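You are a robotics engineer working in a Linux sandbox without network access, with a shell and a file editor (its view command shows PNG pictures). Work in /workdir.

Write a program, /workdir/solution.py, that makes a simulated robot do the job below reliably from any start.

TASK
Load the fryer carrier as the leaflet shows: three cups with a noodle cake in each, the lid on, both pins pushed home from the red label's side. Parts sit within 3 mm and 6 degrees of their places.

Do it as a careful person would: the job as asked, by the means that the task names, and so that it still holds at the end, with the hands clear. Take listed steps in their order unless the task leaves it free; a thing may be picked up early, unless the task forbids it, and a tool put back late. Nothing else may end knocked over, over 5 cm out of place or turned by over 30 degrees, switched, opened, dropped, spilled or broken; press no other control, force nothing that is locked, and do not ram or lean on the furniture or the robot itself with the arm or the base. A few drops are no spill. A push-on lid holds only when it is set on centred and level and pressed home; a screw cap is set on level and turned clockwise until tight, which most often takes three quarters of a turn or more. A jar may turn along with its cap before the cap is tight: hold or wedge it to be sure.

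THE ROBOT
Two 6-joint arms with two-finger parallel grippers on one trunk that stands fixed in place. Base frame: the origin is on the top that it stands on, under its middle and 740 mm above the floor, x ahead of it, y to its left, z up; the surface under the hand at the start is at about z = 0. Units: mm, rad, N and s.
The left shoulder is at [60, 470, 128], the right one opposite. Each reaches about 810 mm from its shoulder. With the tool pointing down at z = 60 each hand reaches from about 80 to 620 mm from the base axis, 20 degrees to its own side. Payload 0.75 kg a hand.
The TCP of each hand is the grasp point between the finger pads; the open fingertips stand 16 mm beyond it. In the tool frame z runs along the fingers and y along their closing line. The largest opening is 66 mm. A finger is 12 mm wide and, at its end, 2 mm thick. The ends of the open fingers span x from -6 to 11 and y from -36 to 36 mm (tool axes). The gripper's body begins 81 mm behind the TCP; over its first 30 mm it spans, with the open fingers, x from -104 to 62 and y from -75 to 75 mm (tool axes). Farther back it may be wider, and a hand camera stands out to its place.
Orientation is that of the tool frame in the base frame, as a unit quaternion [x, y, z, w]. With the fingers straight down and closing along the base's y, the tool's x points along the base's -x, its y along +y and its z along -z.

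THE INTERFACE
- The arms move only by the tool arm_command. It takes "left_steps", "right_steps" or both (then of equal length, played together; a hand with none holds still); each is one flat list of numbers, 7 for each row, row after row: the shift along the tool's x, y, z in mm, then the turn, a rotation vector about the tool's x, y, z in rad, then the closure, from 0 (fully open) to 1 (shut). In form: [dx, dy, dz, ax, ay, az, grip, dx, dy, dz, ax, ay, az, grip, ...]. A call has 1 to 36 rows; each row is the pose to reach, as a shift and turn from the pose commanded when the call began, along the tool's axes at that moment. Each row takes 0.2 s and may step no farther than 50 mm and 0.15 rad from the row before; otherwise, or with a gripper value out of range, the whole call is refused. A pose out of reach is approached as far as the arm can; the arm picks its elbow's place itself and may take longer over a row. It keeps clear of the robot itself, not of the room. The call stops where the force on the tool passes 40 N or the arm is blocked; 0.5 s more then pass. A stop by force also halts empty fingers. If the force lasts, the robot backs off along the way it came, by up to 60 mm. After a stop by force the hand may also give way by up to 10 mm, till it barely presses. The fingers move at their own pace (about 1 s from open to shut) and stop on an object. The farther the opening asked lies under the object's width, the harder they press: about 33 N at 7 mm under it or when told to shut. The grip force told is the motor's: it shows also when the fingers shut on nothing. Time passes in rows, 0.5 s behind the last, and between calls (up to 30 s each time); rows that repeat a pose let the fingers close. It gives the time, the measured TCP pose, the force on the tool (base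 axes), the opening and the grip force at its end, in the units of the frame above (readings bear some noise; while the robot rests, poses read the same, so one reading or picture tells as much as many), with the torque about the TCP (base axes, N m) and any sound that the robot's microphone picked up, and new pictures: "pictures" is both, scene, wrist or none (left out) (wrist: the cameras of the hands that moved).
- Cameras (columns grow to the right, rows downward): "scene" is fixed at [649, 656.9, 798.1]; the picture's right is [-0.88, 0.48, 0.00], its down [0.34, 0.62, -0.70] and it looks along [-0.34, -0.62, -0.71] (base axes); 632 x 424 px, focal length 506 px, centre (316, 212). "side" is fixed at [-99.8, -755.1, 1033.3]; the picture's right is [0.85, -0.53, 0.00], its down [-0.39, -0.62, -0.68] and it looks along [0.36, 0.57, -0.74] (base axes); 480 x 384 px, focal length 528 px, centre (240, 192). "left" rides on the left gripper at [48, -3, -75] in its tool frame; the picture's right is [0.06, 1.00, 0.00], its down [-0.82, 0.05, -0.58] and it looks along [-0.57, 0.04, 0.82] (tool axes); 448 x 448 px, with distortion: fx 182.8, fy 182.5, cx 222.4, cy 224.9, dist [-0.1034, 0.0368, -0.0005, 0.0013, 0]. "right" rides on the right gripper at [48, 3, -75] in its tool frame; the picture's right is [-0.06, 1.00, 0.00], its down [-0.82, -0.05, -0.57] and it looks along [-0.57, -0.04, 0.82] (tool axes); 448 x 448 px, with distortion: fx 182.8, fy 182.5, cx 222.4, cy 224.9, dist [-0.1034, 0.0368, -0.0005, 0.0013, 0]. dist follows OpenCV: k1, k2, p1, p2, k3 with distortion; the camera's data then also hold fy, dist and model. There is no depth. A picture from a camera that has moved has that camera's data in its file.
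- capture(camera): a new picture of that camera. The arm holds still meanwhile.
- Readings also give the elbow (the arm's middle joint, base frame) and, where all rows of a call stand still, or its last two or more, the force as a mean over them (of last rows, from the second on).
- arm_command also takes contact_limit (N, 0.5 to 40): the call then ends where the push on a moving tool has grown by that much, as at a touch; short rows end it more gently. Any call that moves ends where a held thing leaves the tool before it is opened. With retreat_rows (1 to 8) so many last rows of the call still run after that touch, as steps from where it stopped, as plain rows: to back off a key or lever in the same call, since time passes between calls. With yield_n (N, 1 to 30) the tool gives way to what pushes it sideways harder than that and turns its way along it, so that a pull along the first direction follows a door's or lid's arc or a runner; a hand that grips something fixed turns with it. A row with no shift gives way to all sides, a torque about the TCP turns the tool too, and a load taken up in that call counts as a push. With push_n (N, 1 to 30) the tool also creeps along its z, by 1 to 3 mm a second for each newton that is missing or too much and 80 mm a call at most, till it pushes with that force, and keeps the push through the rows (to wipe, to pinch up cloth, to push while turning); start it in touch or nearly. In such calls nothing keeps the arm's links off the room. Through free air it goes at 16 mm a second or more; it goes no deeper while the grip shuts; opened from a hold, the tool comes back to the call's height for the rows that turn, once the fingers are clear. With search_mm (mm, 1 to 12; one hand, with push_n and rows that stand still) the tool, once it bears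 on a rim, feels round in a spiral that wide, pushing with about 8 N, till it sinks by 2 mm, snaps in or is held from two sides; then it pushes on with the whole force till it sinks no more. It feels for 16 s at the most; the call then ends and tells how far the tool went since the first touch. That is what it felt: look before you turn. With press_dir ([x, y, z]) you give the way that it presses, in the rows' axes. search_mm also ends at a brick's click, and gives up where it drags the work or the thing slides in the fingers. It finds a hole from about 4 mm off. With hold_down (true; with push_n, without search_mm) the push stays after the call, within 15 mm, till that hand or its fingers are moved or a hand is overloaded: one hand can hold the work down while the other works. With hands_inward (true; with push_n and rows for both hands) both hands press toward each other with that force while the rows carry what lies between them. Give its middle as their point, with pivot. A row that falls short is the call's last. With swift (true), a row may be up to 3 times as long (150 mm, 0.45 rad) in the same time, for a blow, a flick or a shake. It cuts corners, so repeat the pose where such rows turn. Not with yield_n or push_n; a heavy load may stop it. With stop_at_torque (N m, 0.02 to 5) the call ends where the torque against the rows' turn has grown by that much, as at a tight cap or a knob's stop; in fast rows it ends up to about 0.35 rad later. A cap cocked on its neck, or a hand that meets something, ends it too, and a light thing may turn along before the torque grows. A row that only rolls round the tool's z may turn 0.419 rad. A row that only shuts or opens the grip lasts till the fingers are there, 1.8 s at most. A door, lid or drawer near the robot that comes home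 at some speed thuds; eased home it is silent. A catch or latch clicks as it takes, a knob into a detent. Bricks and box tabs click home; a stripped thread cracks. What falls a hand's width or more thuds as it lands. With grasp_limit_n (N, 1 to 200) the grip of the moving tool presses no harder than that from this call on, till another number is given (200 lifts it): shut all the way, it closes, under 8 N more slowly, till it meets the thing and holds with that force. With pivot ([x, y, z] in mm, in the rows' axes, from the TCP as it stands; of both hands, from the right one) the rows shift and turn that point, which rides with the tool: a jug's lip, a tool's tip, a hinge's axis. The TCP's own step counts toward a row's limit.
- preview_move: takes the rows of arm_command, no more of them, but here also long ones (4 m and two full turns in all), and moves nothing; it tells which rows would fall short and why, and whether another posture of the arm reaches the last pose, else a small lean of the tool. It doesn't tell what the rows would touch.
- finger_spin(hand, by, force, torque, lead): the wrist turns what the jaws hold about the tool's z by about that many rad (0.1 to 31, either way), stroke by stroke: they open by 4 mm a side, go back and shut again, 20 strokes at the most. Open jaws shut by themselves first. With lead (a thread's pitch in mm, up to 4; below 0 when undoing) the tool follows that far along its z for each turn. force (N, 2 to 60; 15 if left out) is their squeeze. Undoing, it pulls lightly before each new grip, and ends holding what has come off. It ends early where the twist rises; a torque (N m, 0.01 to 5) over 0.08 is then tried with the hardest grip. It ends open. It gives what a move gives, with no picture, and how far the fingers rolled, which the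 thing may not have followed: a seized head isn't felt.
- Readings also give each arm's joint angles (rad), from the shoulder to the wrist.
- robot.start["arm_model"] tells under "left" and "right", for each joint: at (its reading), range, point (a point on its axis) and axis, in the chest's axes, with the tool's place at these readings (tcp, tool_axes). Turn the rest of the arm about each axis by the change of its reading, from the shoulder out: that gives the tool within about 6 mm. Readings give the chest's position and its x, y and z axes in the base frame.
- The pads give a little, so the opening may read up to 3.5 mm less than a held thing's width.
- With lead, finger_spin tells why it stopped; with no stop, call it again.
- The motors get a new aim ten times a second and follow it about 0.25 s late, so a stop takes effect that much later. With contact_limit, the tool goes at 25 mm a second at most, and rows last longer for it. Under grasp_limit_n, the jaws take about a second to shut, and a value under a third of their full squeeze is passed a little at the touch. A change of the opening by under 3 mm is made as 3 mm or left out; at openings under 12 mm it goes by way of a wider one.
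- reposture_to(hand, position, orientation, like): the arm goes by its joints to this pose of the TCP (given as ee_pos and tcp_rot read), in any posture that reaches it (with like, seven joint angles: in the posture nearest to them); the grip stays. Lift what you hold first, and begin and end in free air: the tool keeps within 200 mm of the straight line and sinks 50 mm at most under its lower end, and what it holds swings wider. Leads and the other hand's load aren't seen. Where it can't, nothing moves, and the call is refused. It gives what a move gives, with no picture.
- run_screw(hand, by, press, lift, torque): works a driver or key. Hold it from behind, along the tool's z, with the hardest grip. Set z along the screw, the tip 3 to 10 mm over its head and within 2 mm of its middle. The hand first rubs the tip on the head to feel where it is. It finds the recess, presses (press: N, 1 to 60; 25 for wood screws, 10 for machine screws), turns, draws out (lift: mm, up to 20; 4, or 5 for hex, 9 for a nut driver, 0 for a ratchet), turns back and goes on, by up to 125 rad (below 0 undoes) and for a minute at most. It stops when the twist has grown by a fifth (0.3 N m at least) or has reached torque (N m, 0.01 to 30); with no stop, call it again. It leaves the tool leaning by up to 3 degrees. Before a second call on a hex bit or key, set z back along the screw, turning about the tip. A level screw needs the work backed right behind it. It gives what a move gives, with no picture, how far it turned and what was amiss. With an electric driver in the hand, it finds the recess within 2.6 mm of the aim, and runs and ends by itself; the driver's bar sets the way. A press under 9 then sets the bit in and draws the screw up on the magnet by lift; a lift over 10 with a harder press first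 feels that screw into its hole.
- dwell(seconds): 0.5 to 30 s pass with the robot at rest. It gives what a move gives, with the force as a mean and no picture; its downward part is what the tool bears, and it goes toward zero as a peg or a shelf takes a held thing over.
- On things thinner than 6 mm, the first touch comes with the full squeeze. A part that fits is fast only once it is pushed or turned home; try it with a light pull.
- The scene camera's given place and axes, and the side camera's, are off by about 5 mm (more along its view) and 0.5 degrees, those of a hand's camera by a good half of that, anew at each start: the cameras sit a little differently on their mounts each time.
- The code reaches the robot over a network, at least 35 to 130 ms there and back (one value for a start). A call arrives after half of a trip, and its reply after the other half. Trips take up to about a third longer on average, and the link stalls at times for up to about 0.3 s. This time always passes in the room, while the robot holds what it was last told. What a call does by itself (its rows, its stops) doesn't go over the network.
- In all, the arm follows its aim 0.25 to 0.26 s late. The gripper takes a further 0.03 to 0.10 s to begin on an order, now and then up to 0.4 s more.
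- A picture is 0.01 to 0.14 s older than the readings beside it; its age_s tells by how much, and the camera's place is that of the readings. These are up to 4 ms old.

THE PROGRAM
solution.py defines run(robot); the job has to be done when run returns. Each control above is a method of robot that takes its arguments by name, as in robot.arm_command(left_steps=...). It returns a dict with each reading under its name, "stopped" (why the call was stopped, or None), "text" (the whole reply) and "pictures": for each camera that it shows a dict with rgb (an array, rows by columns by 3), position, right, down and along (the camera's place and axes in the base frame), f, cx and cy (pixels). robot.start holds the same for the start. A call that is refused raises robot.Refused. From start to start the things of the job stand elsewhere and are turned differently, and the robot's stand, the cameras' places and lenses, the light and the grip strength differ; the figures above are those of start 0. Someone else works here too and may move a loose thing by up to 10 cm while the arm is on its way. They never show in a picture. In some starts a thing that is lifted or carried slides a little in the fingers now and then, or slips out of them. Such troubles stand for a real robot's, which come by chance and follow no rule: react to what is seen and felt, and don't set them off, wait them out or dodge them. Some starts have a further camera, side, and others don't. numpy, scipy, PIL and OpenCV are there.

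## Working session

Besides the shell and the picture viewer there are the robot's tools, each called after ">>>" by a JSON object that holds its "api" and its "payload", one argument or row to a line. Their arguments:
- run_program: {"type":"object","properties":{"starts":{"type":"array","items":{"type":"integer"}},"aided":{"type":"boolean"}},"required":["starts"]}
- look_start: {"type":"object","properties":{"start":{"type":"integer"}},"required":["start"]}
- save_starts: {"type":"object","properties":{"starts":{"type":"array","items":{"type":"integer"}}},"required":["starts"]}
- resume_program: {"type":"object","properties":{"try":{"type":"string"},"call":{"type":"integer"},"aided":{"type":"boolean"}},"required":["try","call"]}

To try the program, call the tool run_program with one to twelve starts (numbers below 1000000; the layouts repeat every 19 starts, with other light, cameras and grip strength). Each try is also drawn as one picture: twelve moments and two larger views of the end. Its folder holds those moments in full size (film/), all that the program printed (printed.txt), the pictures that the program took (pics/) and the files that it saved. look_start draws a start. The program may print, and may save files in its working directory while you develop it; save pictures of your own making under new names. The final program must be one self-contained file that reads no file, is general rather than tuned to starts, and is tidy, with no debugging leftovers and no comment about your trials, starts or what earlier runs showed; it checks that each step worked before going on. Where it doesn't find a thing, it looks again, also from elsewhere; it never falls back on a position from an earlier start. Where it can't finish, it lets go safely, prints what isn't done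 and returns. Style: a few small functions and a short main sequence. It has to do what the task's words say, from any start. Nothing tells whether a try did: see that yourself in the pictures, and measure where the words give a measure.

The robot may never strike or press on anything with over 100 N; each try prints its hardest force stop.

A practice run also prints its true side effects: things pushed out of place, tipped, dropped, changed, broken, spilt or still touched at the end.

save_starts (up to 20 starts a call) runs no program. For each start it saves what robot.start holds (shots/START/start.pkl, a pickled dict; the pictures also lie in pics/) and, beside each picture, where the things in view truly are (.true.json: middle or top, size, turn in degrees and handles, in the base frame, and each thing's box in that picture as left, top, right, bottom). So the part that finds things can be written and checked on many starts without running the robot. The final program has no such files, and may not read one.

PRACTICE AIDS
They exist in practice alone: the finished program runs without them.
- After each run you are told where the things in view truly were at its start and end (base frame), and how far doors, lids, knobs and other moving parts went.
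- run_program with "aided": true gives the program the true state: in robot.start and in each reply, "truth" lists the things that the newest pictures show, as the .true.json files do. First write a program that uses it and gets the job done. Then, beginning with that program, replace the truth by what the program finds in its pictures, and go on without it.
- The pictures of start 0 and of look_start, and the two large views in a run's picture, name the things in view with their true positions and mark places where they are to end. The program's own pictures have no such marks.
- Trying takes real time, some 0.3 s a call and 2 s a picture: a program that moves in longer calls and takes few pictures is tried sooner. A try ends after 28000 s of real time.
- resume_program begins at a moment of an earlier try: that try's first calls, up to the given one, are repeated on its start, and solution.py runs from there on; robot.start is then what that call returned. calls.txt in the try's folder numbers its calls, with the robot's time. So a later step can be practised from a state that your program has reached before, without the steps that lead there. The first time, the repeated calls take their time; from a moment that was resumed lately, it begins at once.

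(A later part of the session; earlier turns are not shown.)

```bash
cd /workdir && cat src/p0_geometry.py src/p1_shapes.py
```

```text
"""Load the fryer carrier: three cups, a cake in each, the lid, both pins.

Every part is a wire model that is fitted to the edges in the pictures. The fits feed one
Kalman filter, which holds the parts' places and the errors of the arms and their cameras.
Units are mm and rad; poses are 4 x 4 matrices.
"""
import collections
import copy
import functools
import itertools

import cv2
import numpy as np
from numpy.linalg import inv, norm
from scipy.ndimage import maximum_filter
from scipy.spatial.distance import cdist
from scipy.spatial.transform import Rotation

RANDOM = np.random.default_rng(0)


class Setback(Exception):
    """A step did not work out."""


def cheapest(options):
    """The option with the lowest cost, which is its first item."""
    return min(options, key=lambda option: option[0], default=(np.inf, None))


# ---------------------------------------------------------------- poses

def frame(shift=(0, 0, 0), turn=(0, 0, 0)):
    pose = np.eye(4)
    pose[:3, :3] = cv2.Rodrigues(np.array(turn, float))[0]
    pose[:3, 3] = shift
    return pose


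def flat(x, y, z=0, yaw=0):
    return frame((x, y, z), (0, 0, yaw))


def twist(step):
    return frame(step[:3], step[3:])


def turn_of(pose):
    return Rotation.from_matrix(pose[:3, :3]).as_rotvec()


def step_of(pose):
    return np.r_[pose[:3, 3], turn_of(pose)]


def gap_between(pose, start):
    """Shift and turn from start to pose, in the outer frame's axes."""
    return np.r_[pose[:3, 3] - start[:3, 3], turn_of(pose @ inv(start))]


def carry(pose, points):
    return np.asarray(points) @ pose[:3, :3].T + pose[:3, 3]


def raised(pose, height):
    return flat(0, 0, height) @ pose


def yaw_of(pose):
    return np.arctan2(pose[1, 0], pose[0, 0])


def spread(shift, degrees):
    """Covariance of a pose that is unsure by so many mm and degrees along and about each axis."""
    return np.diag(np.r_[np.broadcast_to(shift, 3), np.radians(np.broadcast_to(degrees, 3))] ** 2)


def moved_spread(pose, cov):
    """A covariance of steps in a thing's own frame, as one of steps in the outer frame."""
    turn = pose[:3, :3]
    change = np.block([[turn, np.cross(pose[:3, 3], turn.T).T], [np.zeros((3, 3)), turn]])
    return change @ cov @ change.T


def hand_down(point, yaw, pitch=0):
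    """Fingers down at a point, the camera looking along yaw, the tips swung forward by pitch."""
    return flat(*point, yaw) @ frame(turn=(0, np.pi - pitch, 0))


# ---------------------------------------------------------------- shapes
# An outline is an array of short strokes: the middle of each, then its direction times its length.

WELLS, POSTS = (-68, 0, 68), (-112, 112)
FLOOR, DECK, POST_TOP, HOLE = 7.6, 23, 79.4, 67.5
CUP_HEIGHT, CAKE_HEIGHT, PIN_HEAD, PIN_TIP, DISH_FLOOR = 46, 36, 12, 46, 4
RIM, SHANK = FLOOR + CUP_HEIGHT, PIN_TIP - PIN_HEAD
FINGER = np.array([(15.4, 20.9, -23.4), (8.4, 0.27, 16.1), (-1.55, 0.07, 15.4), (-27, 7.1, -53.9)])


def path(corners, stroke=3.0):
    parts = []
    for a, b in itertools.pairwise(np.array(corners, float)):
        count = max(1, round(norm(b - a) / stroke))
        middles = a + np.outer((np.arange(count) + 0.5) / count, b - a)
        parts.append(np.c_[middles, np.tile((b - a) / count, (count, 1))])
    return np.vstack(parts)


def rectangle(x, y, z, half_x, half_y, stroke=3.0):
    signs = ((1, 1), (1, -1), (-1, -1), (-1, 1), (1, 1))
    return path([(x + a * half_x, y + b * half_y, z) for a, b in signs], stroke)


def circle(centre, radius, axis=(0, 0, 1), count=56):
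    u = np.cross(axis, (0, 1, 0)) / norm(axis)
    v = np.cross(axis, u) / norm(axis)
    angle = np.arange(count)[:, None] * 2 * np.pi / count
    return np.c_[centre + radius * (np.cos(angle) * u + np.sin(angle) * v),
                 2 * np.pi * radius / count * (np.cos(angle) * v - np.sin(angle) * u)]


def flanks(a, b, radius, eye, end_radius=None):
    """The two lines that bound a rod as seen from eye."""
    a, b = np.array(a, float), np.array(b, float)
    axis = (b - a) / norm(b - a)
    toward = eye - a - axis * ((eye - a) @ axis)
    cos = min(radius / norm(toward), 0.99)
    toward /= norm(toward)
    sides = [cos * toward + s * np.sqrt(1 - cos ** 2) * np.cross(axis, toward) for s in (-1, 1)]
    return np.vstack([path([a + radius * s, b + (end_radius or radius) * s], 2.5) for s in sides])


def rod(a, b, radius, eye):
    parts = [flanks(a, b, radius, eye)]
    for end, outward in ((a, np.subtract(a, b)), (b, np.subtract(b, a))):
        rim = circle(np.array(end), radius, outward, round(2 * radius))
        sight = eye - rim[:, :3]
        parts.append(rim[(sight @ outward > 0) | ((sight * (rim[:, :3] - end)).sum(1) > 0)])
    return np.vstack(parts)


def block(x, y, half_x, half_y, low, high):
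    return (x - half_x, y - half_y, low), (x + half_x, y + half_y, high)


def drum(radius, low, high, x=0, y=0):
    return [block(x, y, radius * np.cos(a), radius * np.sin(a), low, high) for a in (0.3, 0.62, 0.95, 1.27)]


def hidden(points, eye, blocks, margin):
    """Which points have one of the blocks, grown by margin, between them and the eye."""
    blocks = np.array(blocks, float)[:, :, None]
    sight = eye - points + 1e-9
    a, b = (blocks[:, 0] - margin - points) / sight, (blocks[:, 1] + margin - points) / sight
    enter, leave = np.minimum(a, b).max(2), np.maximum(a, b).min(2)
    return ((leave > np.maximum(enter, 0)) & (enter < 1)).any(0)


def distance_to(points, blocks, axes=3):
    """How far each point lies from the nearest block; with two axes, as seen from above."""
    points, blocks = points[:, :axes], np.array(blocks, float)[:, :, None, :axes]
    beyond = np.maximum(blocks[:, 0] - points, points - blocks[:, 1])
    return (norm(np.maximum(beyond, 0), axis=2) + np.minimum(beyond.max(2), 0)).min(0)


def corners_of(blocks, spacing=35):
    grids = [itertools.product(*[np.linspace(a, b, int((b - a) / spacing) + 2) for a, b in zip(*one)])
             for one in blocks]
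    return np.array([point for grid in grids for point in grid])


def unhidden(outline, eye, blocks):
    return outline[~hidden(outline[:, :3], eye, blocks, -0.15)]


CARRIER_BODY = [block(0, 0, 42, 130, FLOOR - 3, FLOOR), block(0, 0, 42, 104.2, FLOOR, DECK),
                *[block(0, y, 8, 8, FLOOR, POST_TOP - 4.2) for y in POSTS],
                *[block(0, y, 5.1, 5.1, FLOOR, POST_TOP) for y in POSTS]]
CARRIER_HANDLE = [block(80, 0, 38, 42, 10, 35), block(133, 0, 22, 12, 27, 67), block(170, 0, 20, 12, 48, 86)]
KNOB = [block(0, 0, 7.7, 28.7, 4, 31)]
HAND = [block(0, 0, 12, 25, -20, 16), block(0, 0, 28, 45, -81, -20), block(0, 0, 65, 75, -220, -81)]


def carrier_outline(eye):
    """x runs from the label's side to the handle, y along the wells."""
    plate = rectangle(0, 0, FLOOR, 42, 130)
    parts = [plate[abs(plate[:, 1]) > 104], rectangle(0, 0, DECK, 42, 104.2),
             rod((116.4, 0, 38), (183.3, 0, 75.7), 12.1, eye)]
    parts += [circle(np.array((0, y, DECK)), 28.6) for y in WELLS]
    for y in POSTS:
        side = np.sign(y)
        parts += [rectangle(0, y, POST_TOP, 5.1, 5.1, 2), rectangle(0, y, POST_TOP - 4.2, 8, 8, 2),
                  flanks((42, 40 * side, 13), (73.5, 40 * side, 13), 2, eye),
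                  flanks((73.5, 40 * side, 13), (116.4, 12 * side, 38), 2, eye)]
        for x in (-8, 8):
            parts.append(circle(np.array((x, y, HOLE)), 3.3, (1, 0, 0), 14))
            parts += [path([(x, y + d, FLOOR), (x, y + d, POST_TOP - 4.2)]) for d in (-8, 8)]
    return unhidden(np.vstack(parts), eye, CARRIER_BODY)


def facing(ring, eye):
    return (ring[:, :2] * (eye[:2] - ring[:, :2])).sum(1) > 0


def cup_outline(eye):
    rim, foot = circle(np.array((0, 0, CUP_HEIGHT)), 28.1), circle(np.array((0, 0, 1.5)), 27.3)
    parts = [rim[facing(rim, eye) | (eye[2] > CUP_HEIGHT)], foot[facing(foot, eye) | (eye[2] < 0)]]
    if eye[2] > CUP_HEIGHT + 5:
        floor = circle(np.array((0, 0, 3.5)), 24.8)
        through_top = floor[:, :2] + (eye[:2] - floor[:, :2]) * (CUP_HEIGHT - 3.5) / (eye[2] - 3.5)
        parts += [circle(np.array((0, 0, CUP_HEIGHT)), 25.8), floor[norm(through_top, axis=1) < 24.5]]
    if norm(eye[:2]) > 35:
        parts.append(flanks((0, 0, 3), (0, 0, 42), 28.1, eye))
    return np.vstack(parts)


def cake_outline(eye):
    """Only what bounds the cake against its ground: it has no sharp edges of its own."""
    top, foot = circle(np.array((0, 0, 32)), 23), circle(np.array((0, 0, 2.5)), 21)
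    near = facing(top, eye)
    sides = [flanks((0, 0, 2.5), (0, 0, 32), 21, eye, 23)] if near.any() else []
    return np.vstack([top[near != (eye[2] > 32)], foot[near != (eye[2] < 2.5)], *sides])


def lid_outline(eye):
    """y runs along the lid."""
    parts = [rectangle(0, 0, 4, 31.9, 129), rectangle(0, 0, 4, 24.6, 93.8), rectangle(0, 0, 31, 7.7, 28.7, 2),
             rectangle(0, 0, 5.5, 7.7, 28.7, 2), *[rectangle(0, y, 4, 9, 9, 2) for y in POSTS]]
    parts += [path([(x, y, 5.5), (x, y, 31)]) for x in (-7.7, 7.7) for y in (-28.7, 28.7)]
    return unhidden(np.vstack(parts), eye, KNOB)


def pin_outline(eye):
    """x runs from the middle of the eight-sided head to the tip."""
    angle = np.pi / 8 + np.arange(9) * np.pi / 4
    corner = 9.6 * np.c_[0 * angle, np.cos(angle), np.sin(angle)]
    shown = ((eye - corner[:8]) * (corner[:8] + corner[1:])).sum(1) > 0
    half = np.array((PIN_HEAD - 0.3, 0, 0))
    shank = np.vstack([flanks(half, (PIN_TIP - 5, 0, 0), 2.7, eye),
                       flanks((PIN_TIP - 5, 0, 0), (PIN_TIP, 0, 0), 2.7, eye, 0.8),
                       path([(PIN_TIP, -0.8, 0), (PIN_TIP, 0.8, 0)])])
    parts = [unhidden(shank, eye, [block(0, 0, PIN_HEAD, 8, -8, 8)])]
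    for k in range(8):
        if shown[k] or shown[k - 1]:
            parts.append(path([corner[k] - half, corner[k] + half], 2.5))
        parts += [path(corner[k:k + 2] + s * half, 2.5) for s in (-1, 1) if shown[k] != (s * eye[0] > PIN_HEAD)]
    return np.vstack(parts)


def dish_outline(eye):
    return rectangle(0, 0, 16, 124, 94, 6)


def leaflet_outline(eye):
    return path([(-96, -210, 0), (-96, 210, 0), (39, 210, 265), (39, -210, 265), (-96, -210, 0)], 8)


def finger_outline(gap):
    ridge, tip, heel, root = FINGER
    one = path([0.6 * ridge + 0.4 * tip, tip, heel, 0.15 * heel + 0.85 * root], 1.5) + (0, gap / 2, 0, 0, 0, 0)
    return np.vstack([one, one * (1, -1, 1, 1, -1, 1)])


@functools.cache
def hand_points(gap):
    """Points on the outside of the gripper, in its tool frame."""
    ridge, tip, heel, root = FINGER
    rims = path([(27, 30, -50), ridge, (11, 2.5, 16), (-6, 2.5, 16), (-12, 20, -23), (-27, 30, -54)], 8)
    one = np.vstack([rims, path([(25, 7, -45), tip, heel, root], 8)])[:, :3] + (0, gap / 2, 0)
    body = corners_of([((-104, -75, -111), (62, 75, -81)), ((30, -22, -95), (70, 22, -65))], 22)
    return np.vstack([one, one * (1, -1, 1), body])


class Kind:
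    """A sort of thing. It looks the same at so many turns round its upright; mark is a point of its colour."""

    def __init__(self, name, outline, blocks, turns, mark=(0, 0, 0), colour=None, rest=0.0):
        self.name, self.outline, self.blocks, self.turns = name, outline, blocks, turns
        self.mark, self.colour, self.rest = np.array(mark, float), colour, rest
        self.layer = "yellow" if outline is cake_outline else "plain"
        self.points = corners_of(blocks)
        self.radius = norm(self.points, axis=1).max()

    def resting(self, tilt=0.0):
        """Its pose on the table; a round thing may be tilted onto its side or its top."""
        if not tilt:
            return flat(0, 0, self.rest)
        half, radius = self.points[:, 2].max() / 2, norm(self.points[:, :2], axis=1).max()
        return frame((0, 0, radius if tilt == LYING else half), (0, tilt, 0)) @ flat(0, 0, -half)

    def yaws(self, tilt, spacing):
        """Turns round the upright in which it looks different."""
        turns = 1 if tilt == LYING else self.turns
        return np.arange(0, 2 * np.pi / turns, spacing) if turns < ROUND else [0]


ROUND, LYING = 24, np.pi / 2
CARRIER = Kind("carrier", carrier_outline, CARRIER_BODY + CARRIER_HANDLE, 1, (150, 0, 57), "red")
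CUP = Kind("cup", cup_outline, drum(28, 0, CUP_HEIGHT), ROUND, (0, 0, 23))
CAKE = Kind("cake", cake_outline, drum(22.5, 0, CAKE_HEIGHT), ROUND, (0, 0, 18), "yellow")
LID = Kind("lid", lid_outline, KNOB + [block(0, 0, 32, 129, 0, 4)], 2, (0, 0, 22), "red")
PIN = Kind("pin", pin_outline, [block(0, 0, PIN_HEAD, 9, -9, 9), block(29, 0, 17, 2.7, -2.7, 2.7)], 1,
           colour="yellow", rest=9)
DISH = Kind("dish", dish_outline, [block(0, 0, 125, 95, 0, 3), *[block(x, 0, 3, 95, 0, 16) for x in (-122, 122)],
                                   *[block(0, y, 125, 3, 0, 16) for y in (-92, 92)]], 2)
LEAFLET = Kind("leaflet", leaflet_outline,
               [block(z / 3.9, 0, 96 - z / 3.9, 210, z, z + 27) for z in range(0, 260, 27)], 1)
```

```bash
cd /workdir && cat src/p2_view.py src/p3_belief.py src/p4_arm.py
```

```text
# ---------------------------------------------------------------- pictures

GOOD = 0.5


def given_pose(picture):
    pose = np.eye(4)
    pose[:3] = np.array([picture[key] for key in ("right", "down", "along", "position")]).T
    return twist(step_of(pose))


def white_balance(picture):
    """Gains that turn the table, the greenest of what a camera sees on its plane, into a set grey."""
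    view = View(picture)
    points = carry(inv(view.given), [(x, y, 0) for x in range(100, 550, 10) for y in range(-450, 450, 10)])
    cells = view.cells(points[view.shows(points)])
    greenness = -view.lab()[cells][:, 1]
    return 165 / np.median(picture["rgb"][cells][greenness >= np.percentile(greenness, 60)], axis=0)


class View:
    """One picture, and fits of outlines to its edges. Poses here are in the camera's frame."""

    def __init__(self, picture, arm=None, gains=1.0, hands=()):
        self.picture, self.arm, self.hands, self.given = picture, arm, hands, given_pose(picture)
        self.size = np.array(picture["rgb"].shape[1::-1])
        self.gains = gains / max(np.max(gains), 1)
        self.joints = arm.joints if arm else None
        self.masked = self.finger_mask() if arm else np.zeros(self.size[::-1], bool)

    def camera(self, state=None):
        return self.arm.tool(self.joints, state) @ self.arm.mount(state) if self.arm else self.given

    def project(self, points):
        lens = self.picture
        depth = np.maximum(points[..., 2], 1)
        x, y = points[..., 0] / depth, points[..., 1] / depth
        k1, k2, p1, p2 = (float(k) for k in lens.get("dist", np.zeros(5))[:4])
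        r = np.minimum(x * x + y * y, 6)
        bulge = 1 + k1 * r + k2 * r * r
        u = lens["f"] * (x * bulge + 2 * p1 * x * y + p2 * (r + 2 * x * x)) + lens["cx"]
        v = lens.get("fy", lens["f"]) * (y * bulge + 2 * p2 * x * y + p1 * (r + 2 * y * y)) + lens["cy"]
        return np.stack([u, v], -1)

    def cells(self, points):
        """Rows and columns of the points' pixels; what is outside lands on the border."""
        pixel = np.clip(self.project(points) + 0.5, 0, self.size - 1).astype(int)
        return pixel[..., 1], pixel[..., 0]

    def shows(self, points):
        pixel = self.project(points)
        inside = (points[..., 2] > 15) & (pixel > 3).all(-1) & (pixel < self.size - 4).all(-1)
        return inside & ~self.masked[self.cells(points)]

    def finger_mask(self):
        mask = np.zeros(self.size[::-1], np.uint8)
        mask[340:] = 1
        ridge, tip, heel, root = FINGER
        blade = [tip, heel, root, (10, 40, -65), 1.4 * ridge - 0.4 * tip, tip]
        knuckle = [root, (26, 7, -42), (26, 30, -42), (28, 33, -52), (25, 50, -65), root]
        for corners, side in itertools.product((blade, knuckle), (-1, 1)):
            points = (path(corners)[:, :3] + (0, self.arm.gap / 2, 0)) * (1, side, 1)
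            pixels = self.project(carry(inv(self.arm.mount()), points))
            cv2.fillPoly(mask, [np.clip(pixels, -2000, 2000).astype(np.int32)], 1)
        return cv2.dilate(mask, np.ones((9, 9), np.uint8)) > 0

    def lab(self, gains=1.0):
        return cv2.cvtColor(np.float32(self.picture["rgb"] / 255 * gains), cv2.COLOR_RGB2Lab)

    def colour(self, name):
        """From 0 to 1: how yellow, as noodles and brass are, or how red each pixel is."""
        light, a, b = cv2.split(cv2.GaussianBlur(self.lab(self.gains), (0, 0), 0.7))
        strength = b - 0.6 * abs(a - 4) if name == "yellow" else 0.5 * (a - abs(b - 0.5 * a)) - 4
        return np.clip((strength / (light + 25) - 0.025) / 0.17, 0, 1)

    @functools.lru_cache(4)
    def gradients(self, layer):
        if layer == "yellow":
            solid = cv2.morphologyEx(self.colour(layer), cv2.MORPH_CLOSE, np.ones((5, 5), np.uint8))
            image = cv2.GaussianBlur(cv2.merge([solid * 30] * 3), (0, 0), 2)
        else:
            image = cv2.GaussianBlur(self.lab() * np.float32([1, 2, 1.2]), (0, 0), 0.6)
        return [cv2.Sobel(image, cv2.CV_32F, k, 1 - k, scale=1 / 8) for k in (1, 0)]

    @functools.lru_cache(2)
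    def edges(self, layer):
        """For each pixel and each of 12 directions: how much an edge runs through it."""
        gx, gy = self.gradients(layer)
        xx, xy, yy = (cv2.GaussianBlur(g.sum(2), (0, 0), 0.7) for g in (gx * gx, gx * gy, gy * gy))
        angle, size = np.arctan2(2 * xy, xx - yy) / 2, np.sqrt(np.hypot(xx - yy, 2 * xy))
        v, u = np.indices(size.shape, np.float32)
        beside = [cv2.remap(size, u + s * np.cos(angle), v + s * np.sin(angle), cv2.INTER_LINEAR) for s in (-1, 1)]
        edge = (size >= np.maximum(*beside)) * (size > 0.7) * ~self.masked * size ** 2 / (size ** 2 + 4)
        away = angle[..., None] - np.arange(12, dtype=np.float32) * np.pi / 12
        return edge[..., None] * np.exp(5 * np.cos(2 * away) - 5)

    @functools.lru_cache(4)
    def edge_map(self, layer, blur):
        """The same for edges that run nearby, beyond mere clutter."""
        near = np.tanh(cv2.GaussianBlur(self.edges(layer), (0, 0), blur) * 3 * blur)
        near -= 0.7 * near.mean(2, keepdims=True) + 0.1
        near[self.masked] = near[[0, -1]] = near[:, [0, -1]] = 0
        return near

    def strokes(self, pose, outline):
        """The strokes in the picture: points, pixels, normals, lengths, and how a step moves them."""
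        points = carry(pose, outline[:, :3])
        pixels = self.project(points)
        along = (self.project(points + 0.05 * outline[:, 3:] @ pose[:3, :3].T) - pixels) / 0.05
        lengths = norm(along, axis=1) + 1e-9
        normals = np.c_[-along[:, 1], along[:, 0]] / lengths[:, None]
        slope = np.stack([((self.project(points + 0.05 * e) - pixels) * normals).sum(1) / 0.05
                          for e in np.eye(3)], 1)
        return points, pixels, normals, np.minimum(lengths, 6), np.c_[slope, np.cross(points, slope)]

    def edges_across(self, layer, pixels, normals, span):
        """Offsets and strengths of the edges that each normal crosses."""
        offsets = np.arange(-span, span + 0.1, 0.5)
        across = 0
        for aside in (-1.2, 0, 1.2):
            at = (pixels + aside * normals[:, ::-1] * (1, -1))[:, None] + offsets[:, None] * normals[:, None]
            gx, gy = (cv2.remap(g, at.astype(np.float32), None, cv2.INTER_CUBIC) for g in self.gradients(layer))
            across = across + (gx * normals[:, None, :1] + gy * normals[:, None, 1:]) / 3
        size = norm(across, axis=2)
        a, b, c = size[:, :-2], size[:, 1:-1], size[:, 2:]
        peak = (b > a) & (b >= c) & (b > 0.6)
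        return offsets[1:-1] + peak * (a - c) / np.minimum(a - 2 * b + c, -1e-6) / 4, peak * b ** 2 / (b ** 2 + 4)

    def rough_poses(self, outline, layer, guess, cov):
        """The best few poses of a random search around the guess."""
        outline = outline[self.shows(carry(guess, outline[:, :3]))]
        if len(outline) < 10:
            return []
        points, _, normals, _, slopes = self.strokes(guess, outline[::1 + len(outline) // 220])
        direction = np.round(np.arctan2(normals[:, 1], normals[:, 0]) / np.pi * 12).astype(int) % 12
        motion, prior = slopes.T @ slopes / len(slopes), inv(cov)

        def merit(steps, blur):
            turned = points @ Rotation.from_rotvec(steps[:, 3:]).as_matrix().transpose(0, 2, 1)
            cells = self.cells((turned + steps[:, None, :3]).astype(np.float32))
            return self.edge_map(layer, blur)[(*cells, direction)].mean(1) - 0.004 * (steps @ prior * steps).sum(1)

        steps, seeds = RANDOM.multivariate_normal(np.zeros(6), cov, 3000), [np.zeros(6)]
        for step in steps[np.argsort(-merit(steps, 4))[:300]]:
            if len(seeds) < 12 and all((step - seed) @ motion @ (step - seed) > 9 for seed in seeds):
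                seeds.append(step)
        seeds = np.array(seeds)
        for blur in (4, 4, 2.5, 2.5, 2.5, 1.5, 1.5, 1.5):
            scatter = np.linalg.cholesky(inv(motion * 8 / blur ** 2 + 4 * prior))
            trials = seeds[:, None] + RANDOM.normal(size=(len(seeds), 50, 6)) @ scatter.T
            trials[:, 0] = seeds
            merits = merit(trials.reshape(-1, 6), blur).reshape(len(seeds), -1)
            seeds = trials[np.arange(len(seeds)), merits.argmax(1)]
        return [twist(seeds[k]) @ guess for k in np.argsort(-merits.max(1))[:3]]

    def polish(self, outline_at, layer, pose, guess, cov):
        fit, prior = Fit(guess), inv(cov)
        ragged = 2.2 * self.picture["f"] / norm(guess[:3, 3]) if layer == "yellow" else 0
        for blur in np.hypot((2, 1.4, 1, 0.8, 0.8), ragged):
            outline = outline_at(pose)
            outline = outline[self.shows(carry(pose, outline[:, :3]))]
            if len(outline) < 10:
                return Fit(guess)
            _, pixels, normals, lengths, slopes = self.strokes(pose, outline)
            offsets, strengths = self.edges_across(layer, pixels, normals, int(3 * blur + 2))
            step, so_far = np.zeros(6), step_of(pose @ inv(guess))
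            for _ in range(6):
                pull = strengths * np.exp(-0.5 * ((offsets - (slopes @ step)[:, None]) / blur) ** 2)
                total = pull.sum(1) + 1e-9
                support = total / (total + 0.25)
                weighed = slopes.T * support * lengths / (20 * blur ** 2)
                fit.information, evidence = weighed @ slopes, weighed @ ((pull * offsets).sum(1) / total)
                step = np.linalg.solve(4 * fit.information + prior, 4 * evidence - prior @ so_far)
            pose = twist(step) @ pose
        so_far = step_of(pose @ inv(guess))
        fit.pose, fit.evidence = pose, evidence - fit.information @ step
        fit.length, fit.score = lengths.sum(), support @ lengths / lengths.sum()
        fit.merit = fit.score - 0.004 * so_far @ prior @ so_far
        return fit

    def fit(self, outline_at, layer, guess, cov):
        """Fit an outline, given as a function of the pose, near a guess of known covariance."""
        starts = [guess] + self.rough_poses(outline_at(guess), layer, guess, cov)
        return max((self.polish(outline_at, layer, pose, guess, cov) for pose in starts), key=lambda f: f.merit)


class Fit:
    """A fitted pose, the share of the outline that lies on edges, and what the edges tell of the pose."""

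    def __init__(self, pose):
        self.pose, self.score, self.merit, self.length = pose, 0.0, -1.0, 0.0
        self.information, self.evidence = np.zeros((6, 6)), np.zeros(6)

    def __bool__(self):
        return bool(self.score > GOOD and self.length > 35)


# ---------------------------------------------------------------- what is known

class Belief:
    """A Kalman filter over the errors of the arms and the places of the things."""

    def __init__(self):
        self.state, self.cov = np.zeros(0), np.zeros((0, 0))

    def add(self, mean, deviation):
        slot = len(self.state) + np.arange(len(mean))
        self.state, self.cov = np.r_[self.state, mean], np.pad(self.cov, (0, len(mean)))
        self.loosen(slot, deviation)
        return slot

    def loosen(self, slot, deviation):
        self.cov[slot, slot] += np.square(deviation)

    def reset(self, slot, mean):
        self.state[slot] = mean
        self.cov[slot] = self.cov[:, slot] = 0

    def slopes(self, seen, slots, state):
        """How the pose that seen(state) predicts moves with the state."""
        back, slopes = inv(seen(state)), np.zeros((6, len(state)))
        for k in slots:
            slopes[:, k] = step_of(seen(state + 1e-3 * (np.arange(len(state)) == k)) @ back) / 1e-3
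        return slopes

    def expected_spread(self, seen, slots, noise):
        slopes = self.slopes(seen, slots, self.state)
        return slopes @ self.cov @ slopes.T + noise

    def learn(self, seen, slots, noise, fit):
        state = self.state
        for _ in range(3):
            slopes = self.slopes(seen, slots, state)
            expected = slopes @ self.cov @ slopes.T + noise
            surprise = step_of(fit.pose @ inv(seen(state))) + slopes @ (state - self.state)
            gain = self.cov @ slopes.T @ inv(fit.information @ expected + np.eye(6))
            state = self.state + gain @ (fit.information @ surprise + fit.evidence)
        cov = self.cov - gain @ fit.information @ slopes @ self.cov
        self.state, self.cov = state, (cov + cov.T) / 2


class Thing:
    """A thing that rests on its own, rides in a hand, or sits in the carrier."""

    def __init__(self, belief, kind):
        self.belief, self.kind = belief, kind
        self.slot = belief.add(np.zeros(3), np.zeros(3))
        self.found, self.holder, self.seat = False, None, None
        self.tilt, self.ground, self.dropped = 0.0, 0.0, False

    def put(self, spot, shift, degrees, tilt=0.0):
        """Take it to rest at a spot, which is a level pose on its ground."""
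        self.found, self.holder, self.tilt, self.ground = True, None, tilt, spot[2, 3]
        self.belief.reset(self.slot, (*spot[:2, 3], yaw_of(spot)))
        self.loosen(shift, degrees)

    def loosen(self, shift, degrees):
        self.belief.loosen(self.slot, (shift, shift, np.radians(degrees) * (len(self.kind.yaws(self.tilt, 1)) > 1)))

    def attach(self, holder, seat):
        self.found, self.holder, self.seat = True, holder, seat

    def lose(self):
        self.found, self.holder = False, None

    def spot(self, state=None):
        x, y, yaw = (self.belief.state if state is None else state)[self.slot]
        return flat(x, y, self.ground, yaw)

    def pose(self, state=None):
        return self.holder.pose() @ self.seat if self.holder else self.spot(state) @ self.kind.resting(self.tilt)


# ---------------------------------------------------------------- arms

JOINTS = [0, 1, 3, 4, 5, 6]
STRETCH = 585
OPEN = 66.0


class Arm:
    """Kinematics with the learnt errors, and moves that allow for the joints' friction."""

    def __init__(self, cell, side):
        self.cell, self.side, self.belief = cell, side, cell.belief
        model, chest = cell.reply["arm_model"][side], np.array(cell.reply["chest position"])
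        self.zero = np.array(model["at"])[JOINTS]
        self.limits = np.array(model["range"])[JOINTS] + (0.1, -0.1)
        self.pivots = np.array(model["point"])[JOINTS] + chest
        self.axes = np.array([axis / norm(axis) for axis in np.array(model["axis"])[JOINTS]])
        self.rest = frame(model["tcp"] + chest, turn_of(np.array(model["tool_axes"]).T))
        self.shoulder, self.wrist_length = self.pivots[1], norm(self.rest[:3, 3] - self.pivots[4])
        self.given_mount = inv(self.chain(self.joints)[0]) @ given_pose(cell.reply["pictures"][side])
        degrees = np.radians([1, 1.2, 1.2, 3, 3, 3] + [0.35] * 6 + [0.4] * 3)
        self.slot = self.belief.add(np.zeros(21), np.r_[degrees, 3, 3, 3, np.radians([0.3] * 3)])
        self.play, self.opening, self.load, self.bracing = np.zeros(6), OPEN, None, False
        self.grasped, self.troubled = None, []

    @property
    def joints(self):
        return np.array(self.cell.reply[self.side + "_joint angles"])[JOINTS]

    @property
    def gap(self):
        return self.cell.reply[self.side + "_finger_gap"]

    def chain(self, joints):
        """The ideal arm's tool pose, its Jacobian, and a point on each joint's axis."""
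        pose, axes, pivots = np.eye(4), [], []
        for axis, pivot, angle in zip(self.axes, self.pivots, joints - self.zero):
            axes.append(pose[:3, :3] @ axis)
            pivots.append(carry(pose, pivot))
            joint = frame(turn=axis * angle)
            joint[:3, 3] = pivot - joint[:3, :3] @ pivot
            pose = pose @ joint
        pose = pose @ self.rest
        return pose, np.vstack([np.cross(axes, pose[:3, 3] - pivots).T, np.transpose(axes)]), pivots

    def error(self, joints, state=None):
        """How far the joints truly stand from their readings: offset, scale and sag."""
        learnt = (self.belief.state if state is None else state)[self.slot]
        error = learnt[:6] + learnt[6:12] * (joints - (1, 0.3, 1.3, 0, 1.5, 0.5))
        error[[1, 2, 4]] += learnt[12:15] * np.sin(np.cumsum(joints[[1, 2, 4]]))
        return error

    def tool(self, joints, state=None):
        return self.chain(joints + self.error(joints, state))[0]

    def pose(self):
        return self.tool(self.joints)

    def mount(self, state=None):
        return self.given_mount @ twist((self.belief.state if state is None else state)[self.slot[15:]])

    def hull(self, joints, gap):
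        """Spheres around the hand and the forearm: a centre and a radius each."""
        tool, _, pivots = self.chain(joints + self.error(joints))
        hand = carry(tool, hand_points(round(gap)))
        links = path([pivots[2], pivots[4], carry(tool, (0, 0, -115))], 35)[:, :3]
        return np.vstack([np.c_[hand, np.zeros(len(hand))], np.c_[links, np.full(len(links), 42)]])

    def stretch(self, pose):
        return norm(carry(pose, (0, 0, -self.wrist_length)) - self.shoulder)

    def bearing(self, point):
        return np.arctan2(point[1] - self.shoulder[1], point[0] - self.shoulder[0])

    def lean_into_reach(self, pose):
        """The pose with its fingers swung outward just enough to be reached."""
        bearing = self.bearing(pose[:3, 3])
        axis = np.array((np.sin(bearing), -np.cos(bearing), 0))
        for lean in np.radians(np.arange(0, 60, 0.5)):
            leaning = frame(turn=axis * lean) @ pose
            leaning[:3, 3] = pose[:3, 3]
            if self.stretch(leaning) <= STRETCH:
                return leaning
        return pose

    def solve(self, pose, near=None):
        """Joint readings that bring the tool to the pose, or None."""
        pose = self.lean_into_reach(pose)
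        joints = np.array((self.bearing(pose[:3, 3]) * self.axes[0, 2], 0.2, 1.4, 0, 1.5, 0))
        if near is None:
            joints[5] = step_of(inv(self.chain(joints)[0]) @ pose)[5] * np.sign(self.chain(joints)[1][5, 5]) * -1
        else:
            joints = near + self.error(near)
        for _ in range(25):
            reached, jacobian, _ = self.chain(joints)
            step = np.linalg.solve(jacobian, gap_between(pose, reached))
            joints = joints + step * min(1, 0.4 / (abs(step).max() + 1e-12))
            if abs(step).max() < 1e-4:
                if near is None:
                    joints[5] = (joints[5] + np.pi) % (2 * np.pi) - np.pi
                joints = joints - self.error(joints - self.error(joints))
                return joints if (joints > self.limits[:, 0]).all() and (joints < self.limits[:, 1]).all() else None
        return None

    def softness(self, joints):
        """How far the command lies beyond the joints: by their sag, and either way by their friction."""
        lever = abs(self.chain(joints)[1][2, 1]) / 300
        return np.array([(0, 15 - 17 * lever, 0, 0, -4, 0), (2.2, 6.5 + 7.5 * lever, 8, 2.5, 3.5, 3.5)]) / 1000

    def send(self, rows, **options):
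        closure = float(np.clip(1 - self.opening / OPEN, 0, 1))
        numbers = [float(number) for row in rows for number in (*row, closure)]
        self.cell.moved_last = self
        self.cell.reply = self.cell.robot.arm_command(**{self.side + "_steps": numbers}, **options)
        return self.cell.reply["stopped"]

    def follow(self, course, **options):
        """Run through joint readings, a row each."""
        while course:
            start = before = self.joints
            play, (sag, friction) = self.play, self.softness(start)
            back, rows = inv(self.chain(start + sag + play * friction)[0]), []
            while course and len(rows) < 34 and (not rows or norm(rows[-1][3:]) < 2.4):
                joints, course = course[0], course[1:]
                play, (sag, friction) = np.clip(play + (joints - before) / 0.0012, -1, 1), self.softness(joints)
                target = step_of(back @ self.chain(joints + sag + play * friction)[0])
                last, before = rows[-1] if rows else np.zeros(6), joints
                parts = int(max(norm((target - last)[:3]) / 48, norm((target - last)[3:]) / 0.145)) + 1
                rows += list(np.linspace(last, target, parts + 1)[1:])
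            stopped = self.send(rows + rows[-1:], **options)
            moved, short = self.joints - start, (before - self.joints) / friction
            slid = (abs(moved) > 0.0025) & (moved * play > 0)
            self.play = np.clip(play + short * np.where(slid, 0.4, 1), -1, 1)
            self.belief.loosen(self.slot[:6], np.radians(0.06) * np.sqrt(abs(moved)))
            if stopped:
                self.play = np.zeros(6)
                raise Setback(f"the {self.side} arm {stopped}")

    def slide(self, pose, pace=12.0, **options):
        """Go straight to the pose, by pace mm a row."""
        start, course = self.pose(), [self.joints]
        way = gap_between(pose, start)
        count = int(max(norm(way[:3]) / pace, norm(way[3:]) / 0.1)) + 1
        for share in np.arange(1, count + 1) / count:
            between = frame(turn=share * way[3:]) @ start
            between[:3, 3] = start[:3, 3] + share * way[:3]
            course.append(self.solve(between, course[-1]))
            if course[-1] is None:
                raise Setback("the way is out of reach")
        self.follow(course[1:], **options)

    def settle(self, pose, within, tries=8, point=(0, 0, 0)):
        """Go to the pose until a point of the tool is off by less than within, given along each base axis."""
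        pose = self.lean_into_reach(pose)
        for _ in range(tries):
            miss = carry(pose, point) - carry(self.pose(), point)
            if norm(miss / within) < 1 and norm(gap_between(pose, self.pose())[3:]) < 0.025:
                return True
            self.slide(pose)
        return False

    def rise(self, height, pace=15.0):
        """Go straight up to a height."""
        pose = raised(self.pose(), height - self.pose()[2, 3])
        for _ in range(3):
            if self.pose()[2, 3] < height - 12:
                self.slide(pose, pace)

    def wiggle(self, radius):
        """Go round a small level circle, keeping whatever push the hand has."""
        pose, angles = self.pose(), np.linspace(0, 2 * np.pi, 10)
        poses = [flat(radius * np.cos(a), radius * np.sin(a)) @ pose for a in angles] + [pose]
        self.follow([joints for pose in poses if (joints := self.solve(pose, self.joints)) is not None])

    def set_fingers(self, opening, force=200):
        self.opening = opening
        self.send([np.zeros(6)] * 4, grasp_limit_n=force)
```

```bash
cd /workdir && cat src/p5_cell.py src/p6_search.py
```

```text
# ---------------------------------------------------------------- the robot and its table

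CRUISE, DRAWN_IN = 165, (-0.45, 2.0, 1.59)


def fit_noise(kind, pose):
    """What a fit may be off by although the outline lies on the edges. A cake's size tells little of its distance."""
    noise = spread(0.3, 0.1) + moved_spread(pose, spread((0.1, 0.1, 0.4), (0.2, 0.2, 0.05)))
    if kind is CAKE:
        sight = np.r_[carry(pose, (0, 0, CAKE_HEIGHT / 2)), 0, 0, 0]
        noise += 0.04 * np.outer(sight, sight) + moved_spread(pose, spread(1.0, (3, 3, 0)))
    if kind in (DISH, LEAFLET):
        noise += moved_spread(pose, spread(4, 1.5))
    return noise


def room_between(spheres, others):
    """The room between two arms' hulls, less a margin."""
    return (cdist(spheres[:, :3], others[:, :3]) - spheres[:, 3:] - others[:, 3]).min() - 15


class Cell:
    """The robot, its latest reply, and the things around it."""

    def __init__(self, robot):
        self.robot, self.reply, self.belief = robot, robot.start, Belief()
        self.arms = [Arm(self, side) for side in ("left", "right")]
        self.fixed_cameras = [name for name in ("scene", "side") if name in robot.start["pictures"]]
        self.gains = {name: white_balance(picture) for name, picture in robot.start["pictures"].items()}
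        self.fixtures = drum(44, 0, 85) + drum(25, 0, 800)
        for arm in self.arms:
            self.fixtures += drum(105, 0, 22, *arm.shoulder[:2]) + drum(70, 0, 90, *arm.shoulder[:2])
        kinds = [CARRIER, LEAFLET, LID, DISH, *[CAKE] * 3, *[CUP] * 3, *[PIN] * 2]
        self.things = [Thing(self.belief, kind) for kind in kinds]
        self.carrier, self.carrier_drawn, self.moved_last = self.things[0], False, self.arms[0]

    def known(self, kind=None):
        return [thing for thing in self.things if thing.found and kind in (None, thing.kind)
                and (thing.holder is not self.carrier or self.carrier.found)]

    def missing(self, kind):
        return [thing for thing in self.things if thing.kind is kind and not thing.found]

    def other(self, arm):
        return self.arms[arm is self.arms[0]]

    def nearest_arm(self, pose):
        return min(self.arms, key=lambda arm: norm(pose[:3, 3] - arm.shoulder))

    def capture(self, camera):
        arm = camera if isinstance(camera, Arm) else None
        name = arm.side if arm else camera
        hands = [other.pose() for other in self.arms if other is not arm]
        return View(self.robot.capture(camera=name)["pictures"][name], arm, self.gains[name], hands)

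    def outline_of(self, thing, view):
        """The thing's outline as a function of its pose in the view, less what other things hide."""
        camera = view.camera()
        others = [(inv(other.pose()) @ camera, other.kind.blocks) for other in self.known() if other is not thing]
        others += [(inv(hand) @ camera, HAND) for hand in view.hands]

        def outline_at(pose):
            outline = thing.kind.outline(inv(pose)[:3, 3])
            for to_other, blocks in others:
                outline = outline[~hidden(carry(to_other @ pose, outline[:, :3]), to_other[:3, 3], blocks, 1.0)]
            return outline
        return outline_at

    def observe(self, view, thing, shift=4, degrees=2):
        """Fit a loose thing that may have moved by so much, and learn from the fit if it is good."""
        def seen(state):
            return inv(view.camera(state)) @ thing.pose(state)

        slots, guess = np.r_[view.arm.slot, thing.slot], seen(self.belief.state)
        noise = fit_noise(thing.kind, guess)
        still = self.belief.expected_spread(seen, slots, noise)
        moved = still + moved_spread(inv(view.camera()) @ thing.spot(), spread((shift, shift, 0), (0, 0, degrees)))
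        fit = view.fit(self.outline_of(thing, view), thing.kind.layer, guess, moved)
        if fit:
            told = fit.information @ step_of(fit.pose @ inv(guess)) + fit.evidence
            if told @ (inv(inv(moved) + fit.information) - inv(inv(still) + fit.information)) @ told > 10:
                thing.loosen(2 * shift, 2 * degrees)
            self.belief.learn(seen, slots, noise, fit)
        return fit

    def measure(self, view, thing, pose, cov):
        """Fit a thing near a pose in the base frame; returns the fitted pose and its score."""
        camera = view.camera()
        guess = inv(camera) @ pose
        moved, noise = moved_spread(guess, cov), fit_noise(thing.kind, guess)
        fit = view.fit(self.outline_of(thing, view), thing.kind.layer, guess, moved + noise)
        step = moved @ inv(moved + noise) @ step_of(fit.pose @ inv(guess))
        return camera @ twist(step) @ guess, fit.score if fit.length > 60 else 0.0

    def clearance(self, spheres, ignore=(), axes=3):
        """The least room between some spheres and what stands on the table or sits in the carrier."""
        points, radii = spheres[:, :3], spheres[:, 3]
        rooms = [60, (distance_to(points, self.fixtures, axes) - radii).min()]
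        for thing in self.known():
            local = carry(inv(thing.pose()), points)
            near = (norm(local, axis=1) - radii).min() < thing.kind.radius + 60
            if near and thing not in ignore and thing.holder not in self.arms:
                rooms.append((distance_to(local, thing.kind.blocks, axes) - radii).min())
        return min(rooms)

    def room_for(self, kind, pose, ignore=()):
        """The room around a thing's footprint."""
        points = carry(pose, kind.points)
        return self.clearance(np.c_[points, np.zeros(len(points))], ignore, 2)

    def room_on(self, arm, course):
        """The least room that the arm and its load have along a course of joint readings."""
        other, rooms = self.other(arm), []
        for joints in course:
            spheres = arm.hull(joints, arm.gap)
            if arm.load:
                load = carry(arm.tool(joints) @ arm.load.seat, arm.load.kind.points)
                spheres = np.vstack([spheres, np.c_[load, np.zeros(len(load))]])
            rooms += [self.clearance(spheres), room_between(spheres, other.hull(other.joints, other.gap))]
        return min(rooms)

    def travel(self, arm, pose):
        """Go over the things to a pose high above the table, drawing in as far as the way needs."""
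        arm.rise(CRUISE - 10, 25)
        start, goal = arm.joints, arm.solve(pose)
        if goal is None:
            raise Setback("a place is out of reach")
        sweep = abs(goal - start)
        count = int(max(sweep[:3].max() / 0.06, (sweep[5] + sweep[0]) / 0.11, sweep.max() / 0.11)) + 2
        shares = (1 - np.cos(np.arange(1, count + 1) / count * np.pi)) / 2
        enough = min(20, self.room_on(arm, [start, goal]) - 3)
        options = []
        for draw_in in (min(0.3, 0.3 * sweep[0]), 0.5, 0.8, 1):
            course = [start + share * (goal - start) for share in shares]
            for joints, share in zip(course, shares):
                joints[[1, 2, 4]] += draw_in * np.sin(np.pi * share) * (DRAWN_IN - joints[[1, 2, 4]])
            options.append((self.room_on(arm, course[::2]), course))
            if options[-1][0] > enough:
                break
        arm.follow(max(options, key=lambda option: option[0])[1])

    def park(self, arm):
        pose = hand_down((arm.shoulder[0] + 250, arm.shoulder[1], 230), 0)
        if norm(gap_between(pose, arm.pose())[:3]) > 40:
            self.travel(arm, pose)

    def go_above(self, arm, pose):
        """Bring the arm over a pose, with the other arm out of the way unless it holds the carrier."""
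        if not self.other(arm).bracing:
            self.park(self.other(arm))
        self.travel(arm, raised(pose, max(CRUISE - pose[2, 3], 0)))


def find_fingers(cell, arm, view):
    """Learn where the camera sits on the hand from the fingers' outline."""
    def seen(state):
        return inv(arm.mount(state))

    view.masked[:] = False
    outline, noise = finger_outline(arm.gap), spread(0.3, 0.02)
    cov = cell.belief.expected_spread(seen, arm.slot, noise)
    fit = view.fit(lambda pose: outline, "plain", seen(None), cov)
    if fit.score > 0.65:
        cell.belief.learn(seen, arm.slot, noise, fit)
    return fit.score > 0.65


# ---------------------------------------------------------------- finding things

# Bearing from the left shoulder, radius and pitch; the right arm mirrors them.
LOOKOUTS = [(bearing, 220, 0.05) for bearing in (-0.05, -0.7, -1.35, -2.0)] \
    + [(bearing, 400, 0.25) for bearing in (-1.25, -0.85, -0.45, -0.05)]
# Back from a thing, aside of it, height, heading and pitch.
VANTAGES = ((30, 0, 200, 0, 0), (10, 30, 150, 1.2, 0), (10, -30, 150, -1.2, 0), (110, 0, 145, 0, 0.3),
            (50, 0, 145, 0.4, -0.1))
PARTS = (CARRIER, LID, CAKE, CUP, PIN)


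def look_around(cell):
    """Pictures of the whole table, from places that differ a little each time."""
    views = []
    for arm in cell.arms:
        for bearing, radius, pitch in LOOKOUTS + RANDOM.uniform(-1, 1, (len(LOOKOUTS), 3)) * (0.06, 10, 0.03):
            facing = flat(*arm.shoulder[:2], 0, bearing * np.sign(arm.shoulder[1]))
            cell.go_above(arm, facing @ hand_down((radius, 0, 310), RANDOM.uniform(-0.2, 0.2), pitch))
            views.append(cell.capture(arm))
        cell.park(arm)
    return views + [cell.capture(name) for name in cell.fixed_cameras]


def edge_support(view, kind, marks, yaws, step):
    """How well the kind's outline lies on edges, for each yaw and each place of its mark on a grid."""
    back, outline = inv(view.camera()), kind.outline(np.array((0, 0, 2000)))
    outline = outline[np.linspace(0, len(outline) - 1, 48).astype(int)]
    marks = np.float32(carry(back, marks))
    chosen = view.shows(marks)
    if kind.colour:
        coloured = ~chosen | (view.colour(kind.colour)[view.cells(marks)] > 0.6)
        patches = cv2.connectedComponents(np.uint8(np.pad(coloured, 1, constant_values=True)))[1]
        chosen &= coloured & (np.bincount(patches.ravel())[patches[1:-1, 1:-1]] * step ** 2 < 8000)
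    support = np.zeros((len(yaws), *chosen.shape), np.float32)
    edges = view.edge_map(kind.layer, 2.5 if step < 6 else 4)
    batches = np.array_split(np.argwhere(chosen), 1 + chosen.sum() // 3000)
    for (k, yaw), batch in itertools.product(enumerate(yaws), batches):
        turn = (back @ flat(0, 0, 0, yaw))[:3, :3].T
        points = marks[*batch.T, None] + np.float32((outline[:, :3] - kind.mark) @ turn)
        along = view.project(points + np.float32(outline[:, 3:] @ turn)) - view.project(points)
        direction = np.round(np.arctan2(along[..., 0], -along[..., 1]) / np.pi * 12).astype(int) % 12
        support[k, *batch.T] = edges[*view.cells(points), direction].mean(1)
    return np.maximum(support, 0) ** 2


def likely_spots(views, kind):
    """Rough spots on the table, first those that the views together speak for most."""
    step = np.clip(kind.radius / 14, 4, 16)
    marks = np.mgrid[-200:760:step, -620:620:step, :1][..., 0].T + (0, 0, kind.mark[2] + kind.rest)
    yaws = kind.yaws(0, 1.2 * step / kind.radius)
    supports = (edge_support(view, kind, marks, yaws, step) for view in views)
    total = sum(maximum_filter(support, (1, 3, 3)) + 0.3 * support for support in supports)
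    while total.max() > 0.01:
        k, *cell = np.unravel_index(total.argmax(), total.shape)
        yield flat(*marks[*cell, :2], 0, yaws[k]) @ flat(*-kind.mark[:2])
        total[:, norm(marks - marks[*cell], axis=2) < 10 + kind.radius / 3] = 0


def shown_length(view, thing):
    """How many pixels of a thing's outline a view shows; much less where it cuts the outline off."""
    local = inv(view.camera()) @ thing.pose()
    points, _, _, lengths, _ = view.strokes(local, thing.kind.outline(inv(local)[:3, 3]))
    shown = view.shows(points)
    return lengths @ shown * shown.mean() ** 2


def clearest(cell, views, thing):
    lengths = {view: shown_length(view, thing) for view in views if view.arm}
    least = max(40, 0.3 * max(lengths.values(), default=0))
    clear = sorted((view for view in lengths if lengths[view] > least), key=lengths.get, reverse=True)
    return [view for arm in cell.arms for view in [view for view in clear if view.arm is arm][:3 + 2 * thing.dropped]]


def confirm(cell, views, thing, spot):
    """Take the thing to be near the spot if most of the hands' clearest views agree. One that fell may be tipped."""
    before, options = copy.deepcopy(vars(cell.belief)), []
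    in_dish = any((abs((inv(dish.pose()) @ spot)[:2, 3]) < (122, 92)).all() for dish in cell.known(DISH))
    spot = flat(*spot[:2, 3], DISH_FLOOR * in_dish, yaw_of(spot))
    thing.put(spot, 0, 0)
    views = clearest(cell, views, thing)
    tilts = (0, LYING, np.pi) if thing.dropped else (0,)
    for tilt, yaw in [(tilt, yaw) for tilt in tilts for yaw in (thing.kind.yaws(tilt, np.pi / 6) if tilt else [0])]:
        thing.put(spot @ flat(0, 0, 0, yaw), 8 + thing.kind.radius / 20, 12 if tilt else 5, tilt)
        fits = [cell.observe(view, thing, 2, 1) for view in views]
        if sum(map(bool, fits)) > 0.4 * len(fits):
            options.append((sum((0.55 - fit.score) * fit.length for fit in fits), tilt, dict(vars(cell.belief))))
        vars(cell.belief).update(copy.deepcopy(before))
    thing.lose()
    if options:
        thing.found, (_, thing.tilt, learnt) = True, cheapest(options)
        vars(cell.belief).update(learnt)
    return thing.found


def identify(cell, views, kinds):
    """Find the missing things of these kinds in the views."""
    for kind in filter(cell.missing, kinds):
        under = cell.known(CAKE if kind is DISH else DISH) if kind in (DISH, CAKE, CUP, PIN) else ()
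        bare = (spot for spot in likely_spots(views, kind) if cell.room_for(kind, spot, under) > -10)
        for spot in itertools.islice(bare, len(cell.missing(kind)) + 3):
            if confirm(cell, views, cell.missing(kind)[0], spot) and not cell.missing(kind):
                break


def search(cell, views, kinds):
    """Look, and look again from elsewhere, for the missing things of these kinds; returns the last views."""
    for rounds_left in (2, 1, 0):
        identify(cell, views, kinds if views else ())
        if rounds_left and any(map(cell.missing, kinds)):
            views = look_around(cell)
        else:
            break
    if not cell.carrier.found:
        raise Setback("the carrier is not found")
    return views


def visit(cell, arm, thing):
    """Take the hand to places that show a thing from several sides, and yield at each."""
    for back, aside, height, heading, pitch in VANTAGES:
        centre = thing.pose()[:3, 3]
        radius = min(norm((centre - arm.shoulder)[:2]), 570) - back
        facing = flat(*arm.shoulder[:2], 0, arm.bearing(centre))
        for dodge in ((0, 0), (0, 50), (0, -50), (-40, 80), (-40, -80), (0, 120), (0, -120)):
            pose = facing @ flat(*dodge) @ hand_down((radius, aside, height), heading, pitch)
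            joints = arm.solve(pose)
            if joints is not None and cell.clearance(arm.hull(joints, OPEN)) > 25:
                cell.park(cell.other(arm))
                cell.travel(arm, pose)
                yield
                break


def calibrate(cell, arm):
    """Learn the arm's errors by looking at the carrier from several sides."""
    seen = [bool(cell.observe(cell.capture(arm), cell.carrier, 1, 0.5)) for _ in visit(cell, arm, cell.carrier)]
    if sum(seen) < 3 or not any(seen[-2:]):
        cell.carrier.lose()
        raise Setback("the carrier is not seen well")
```

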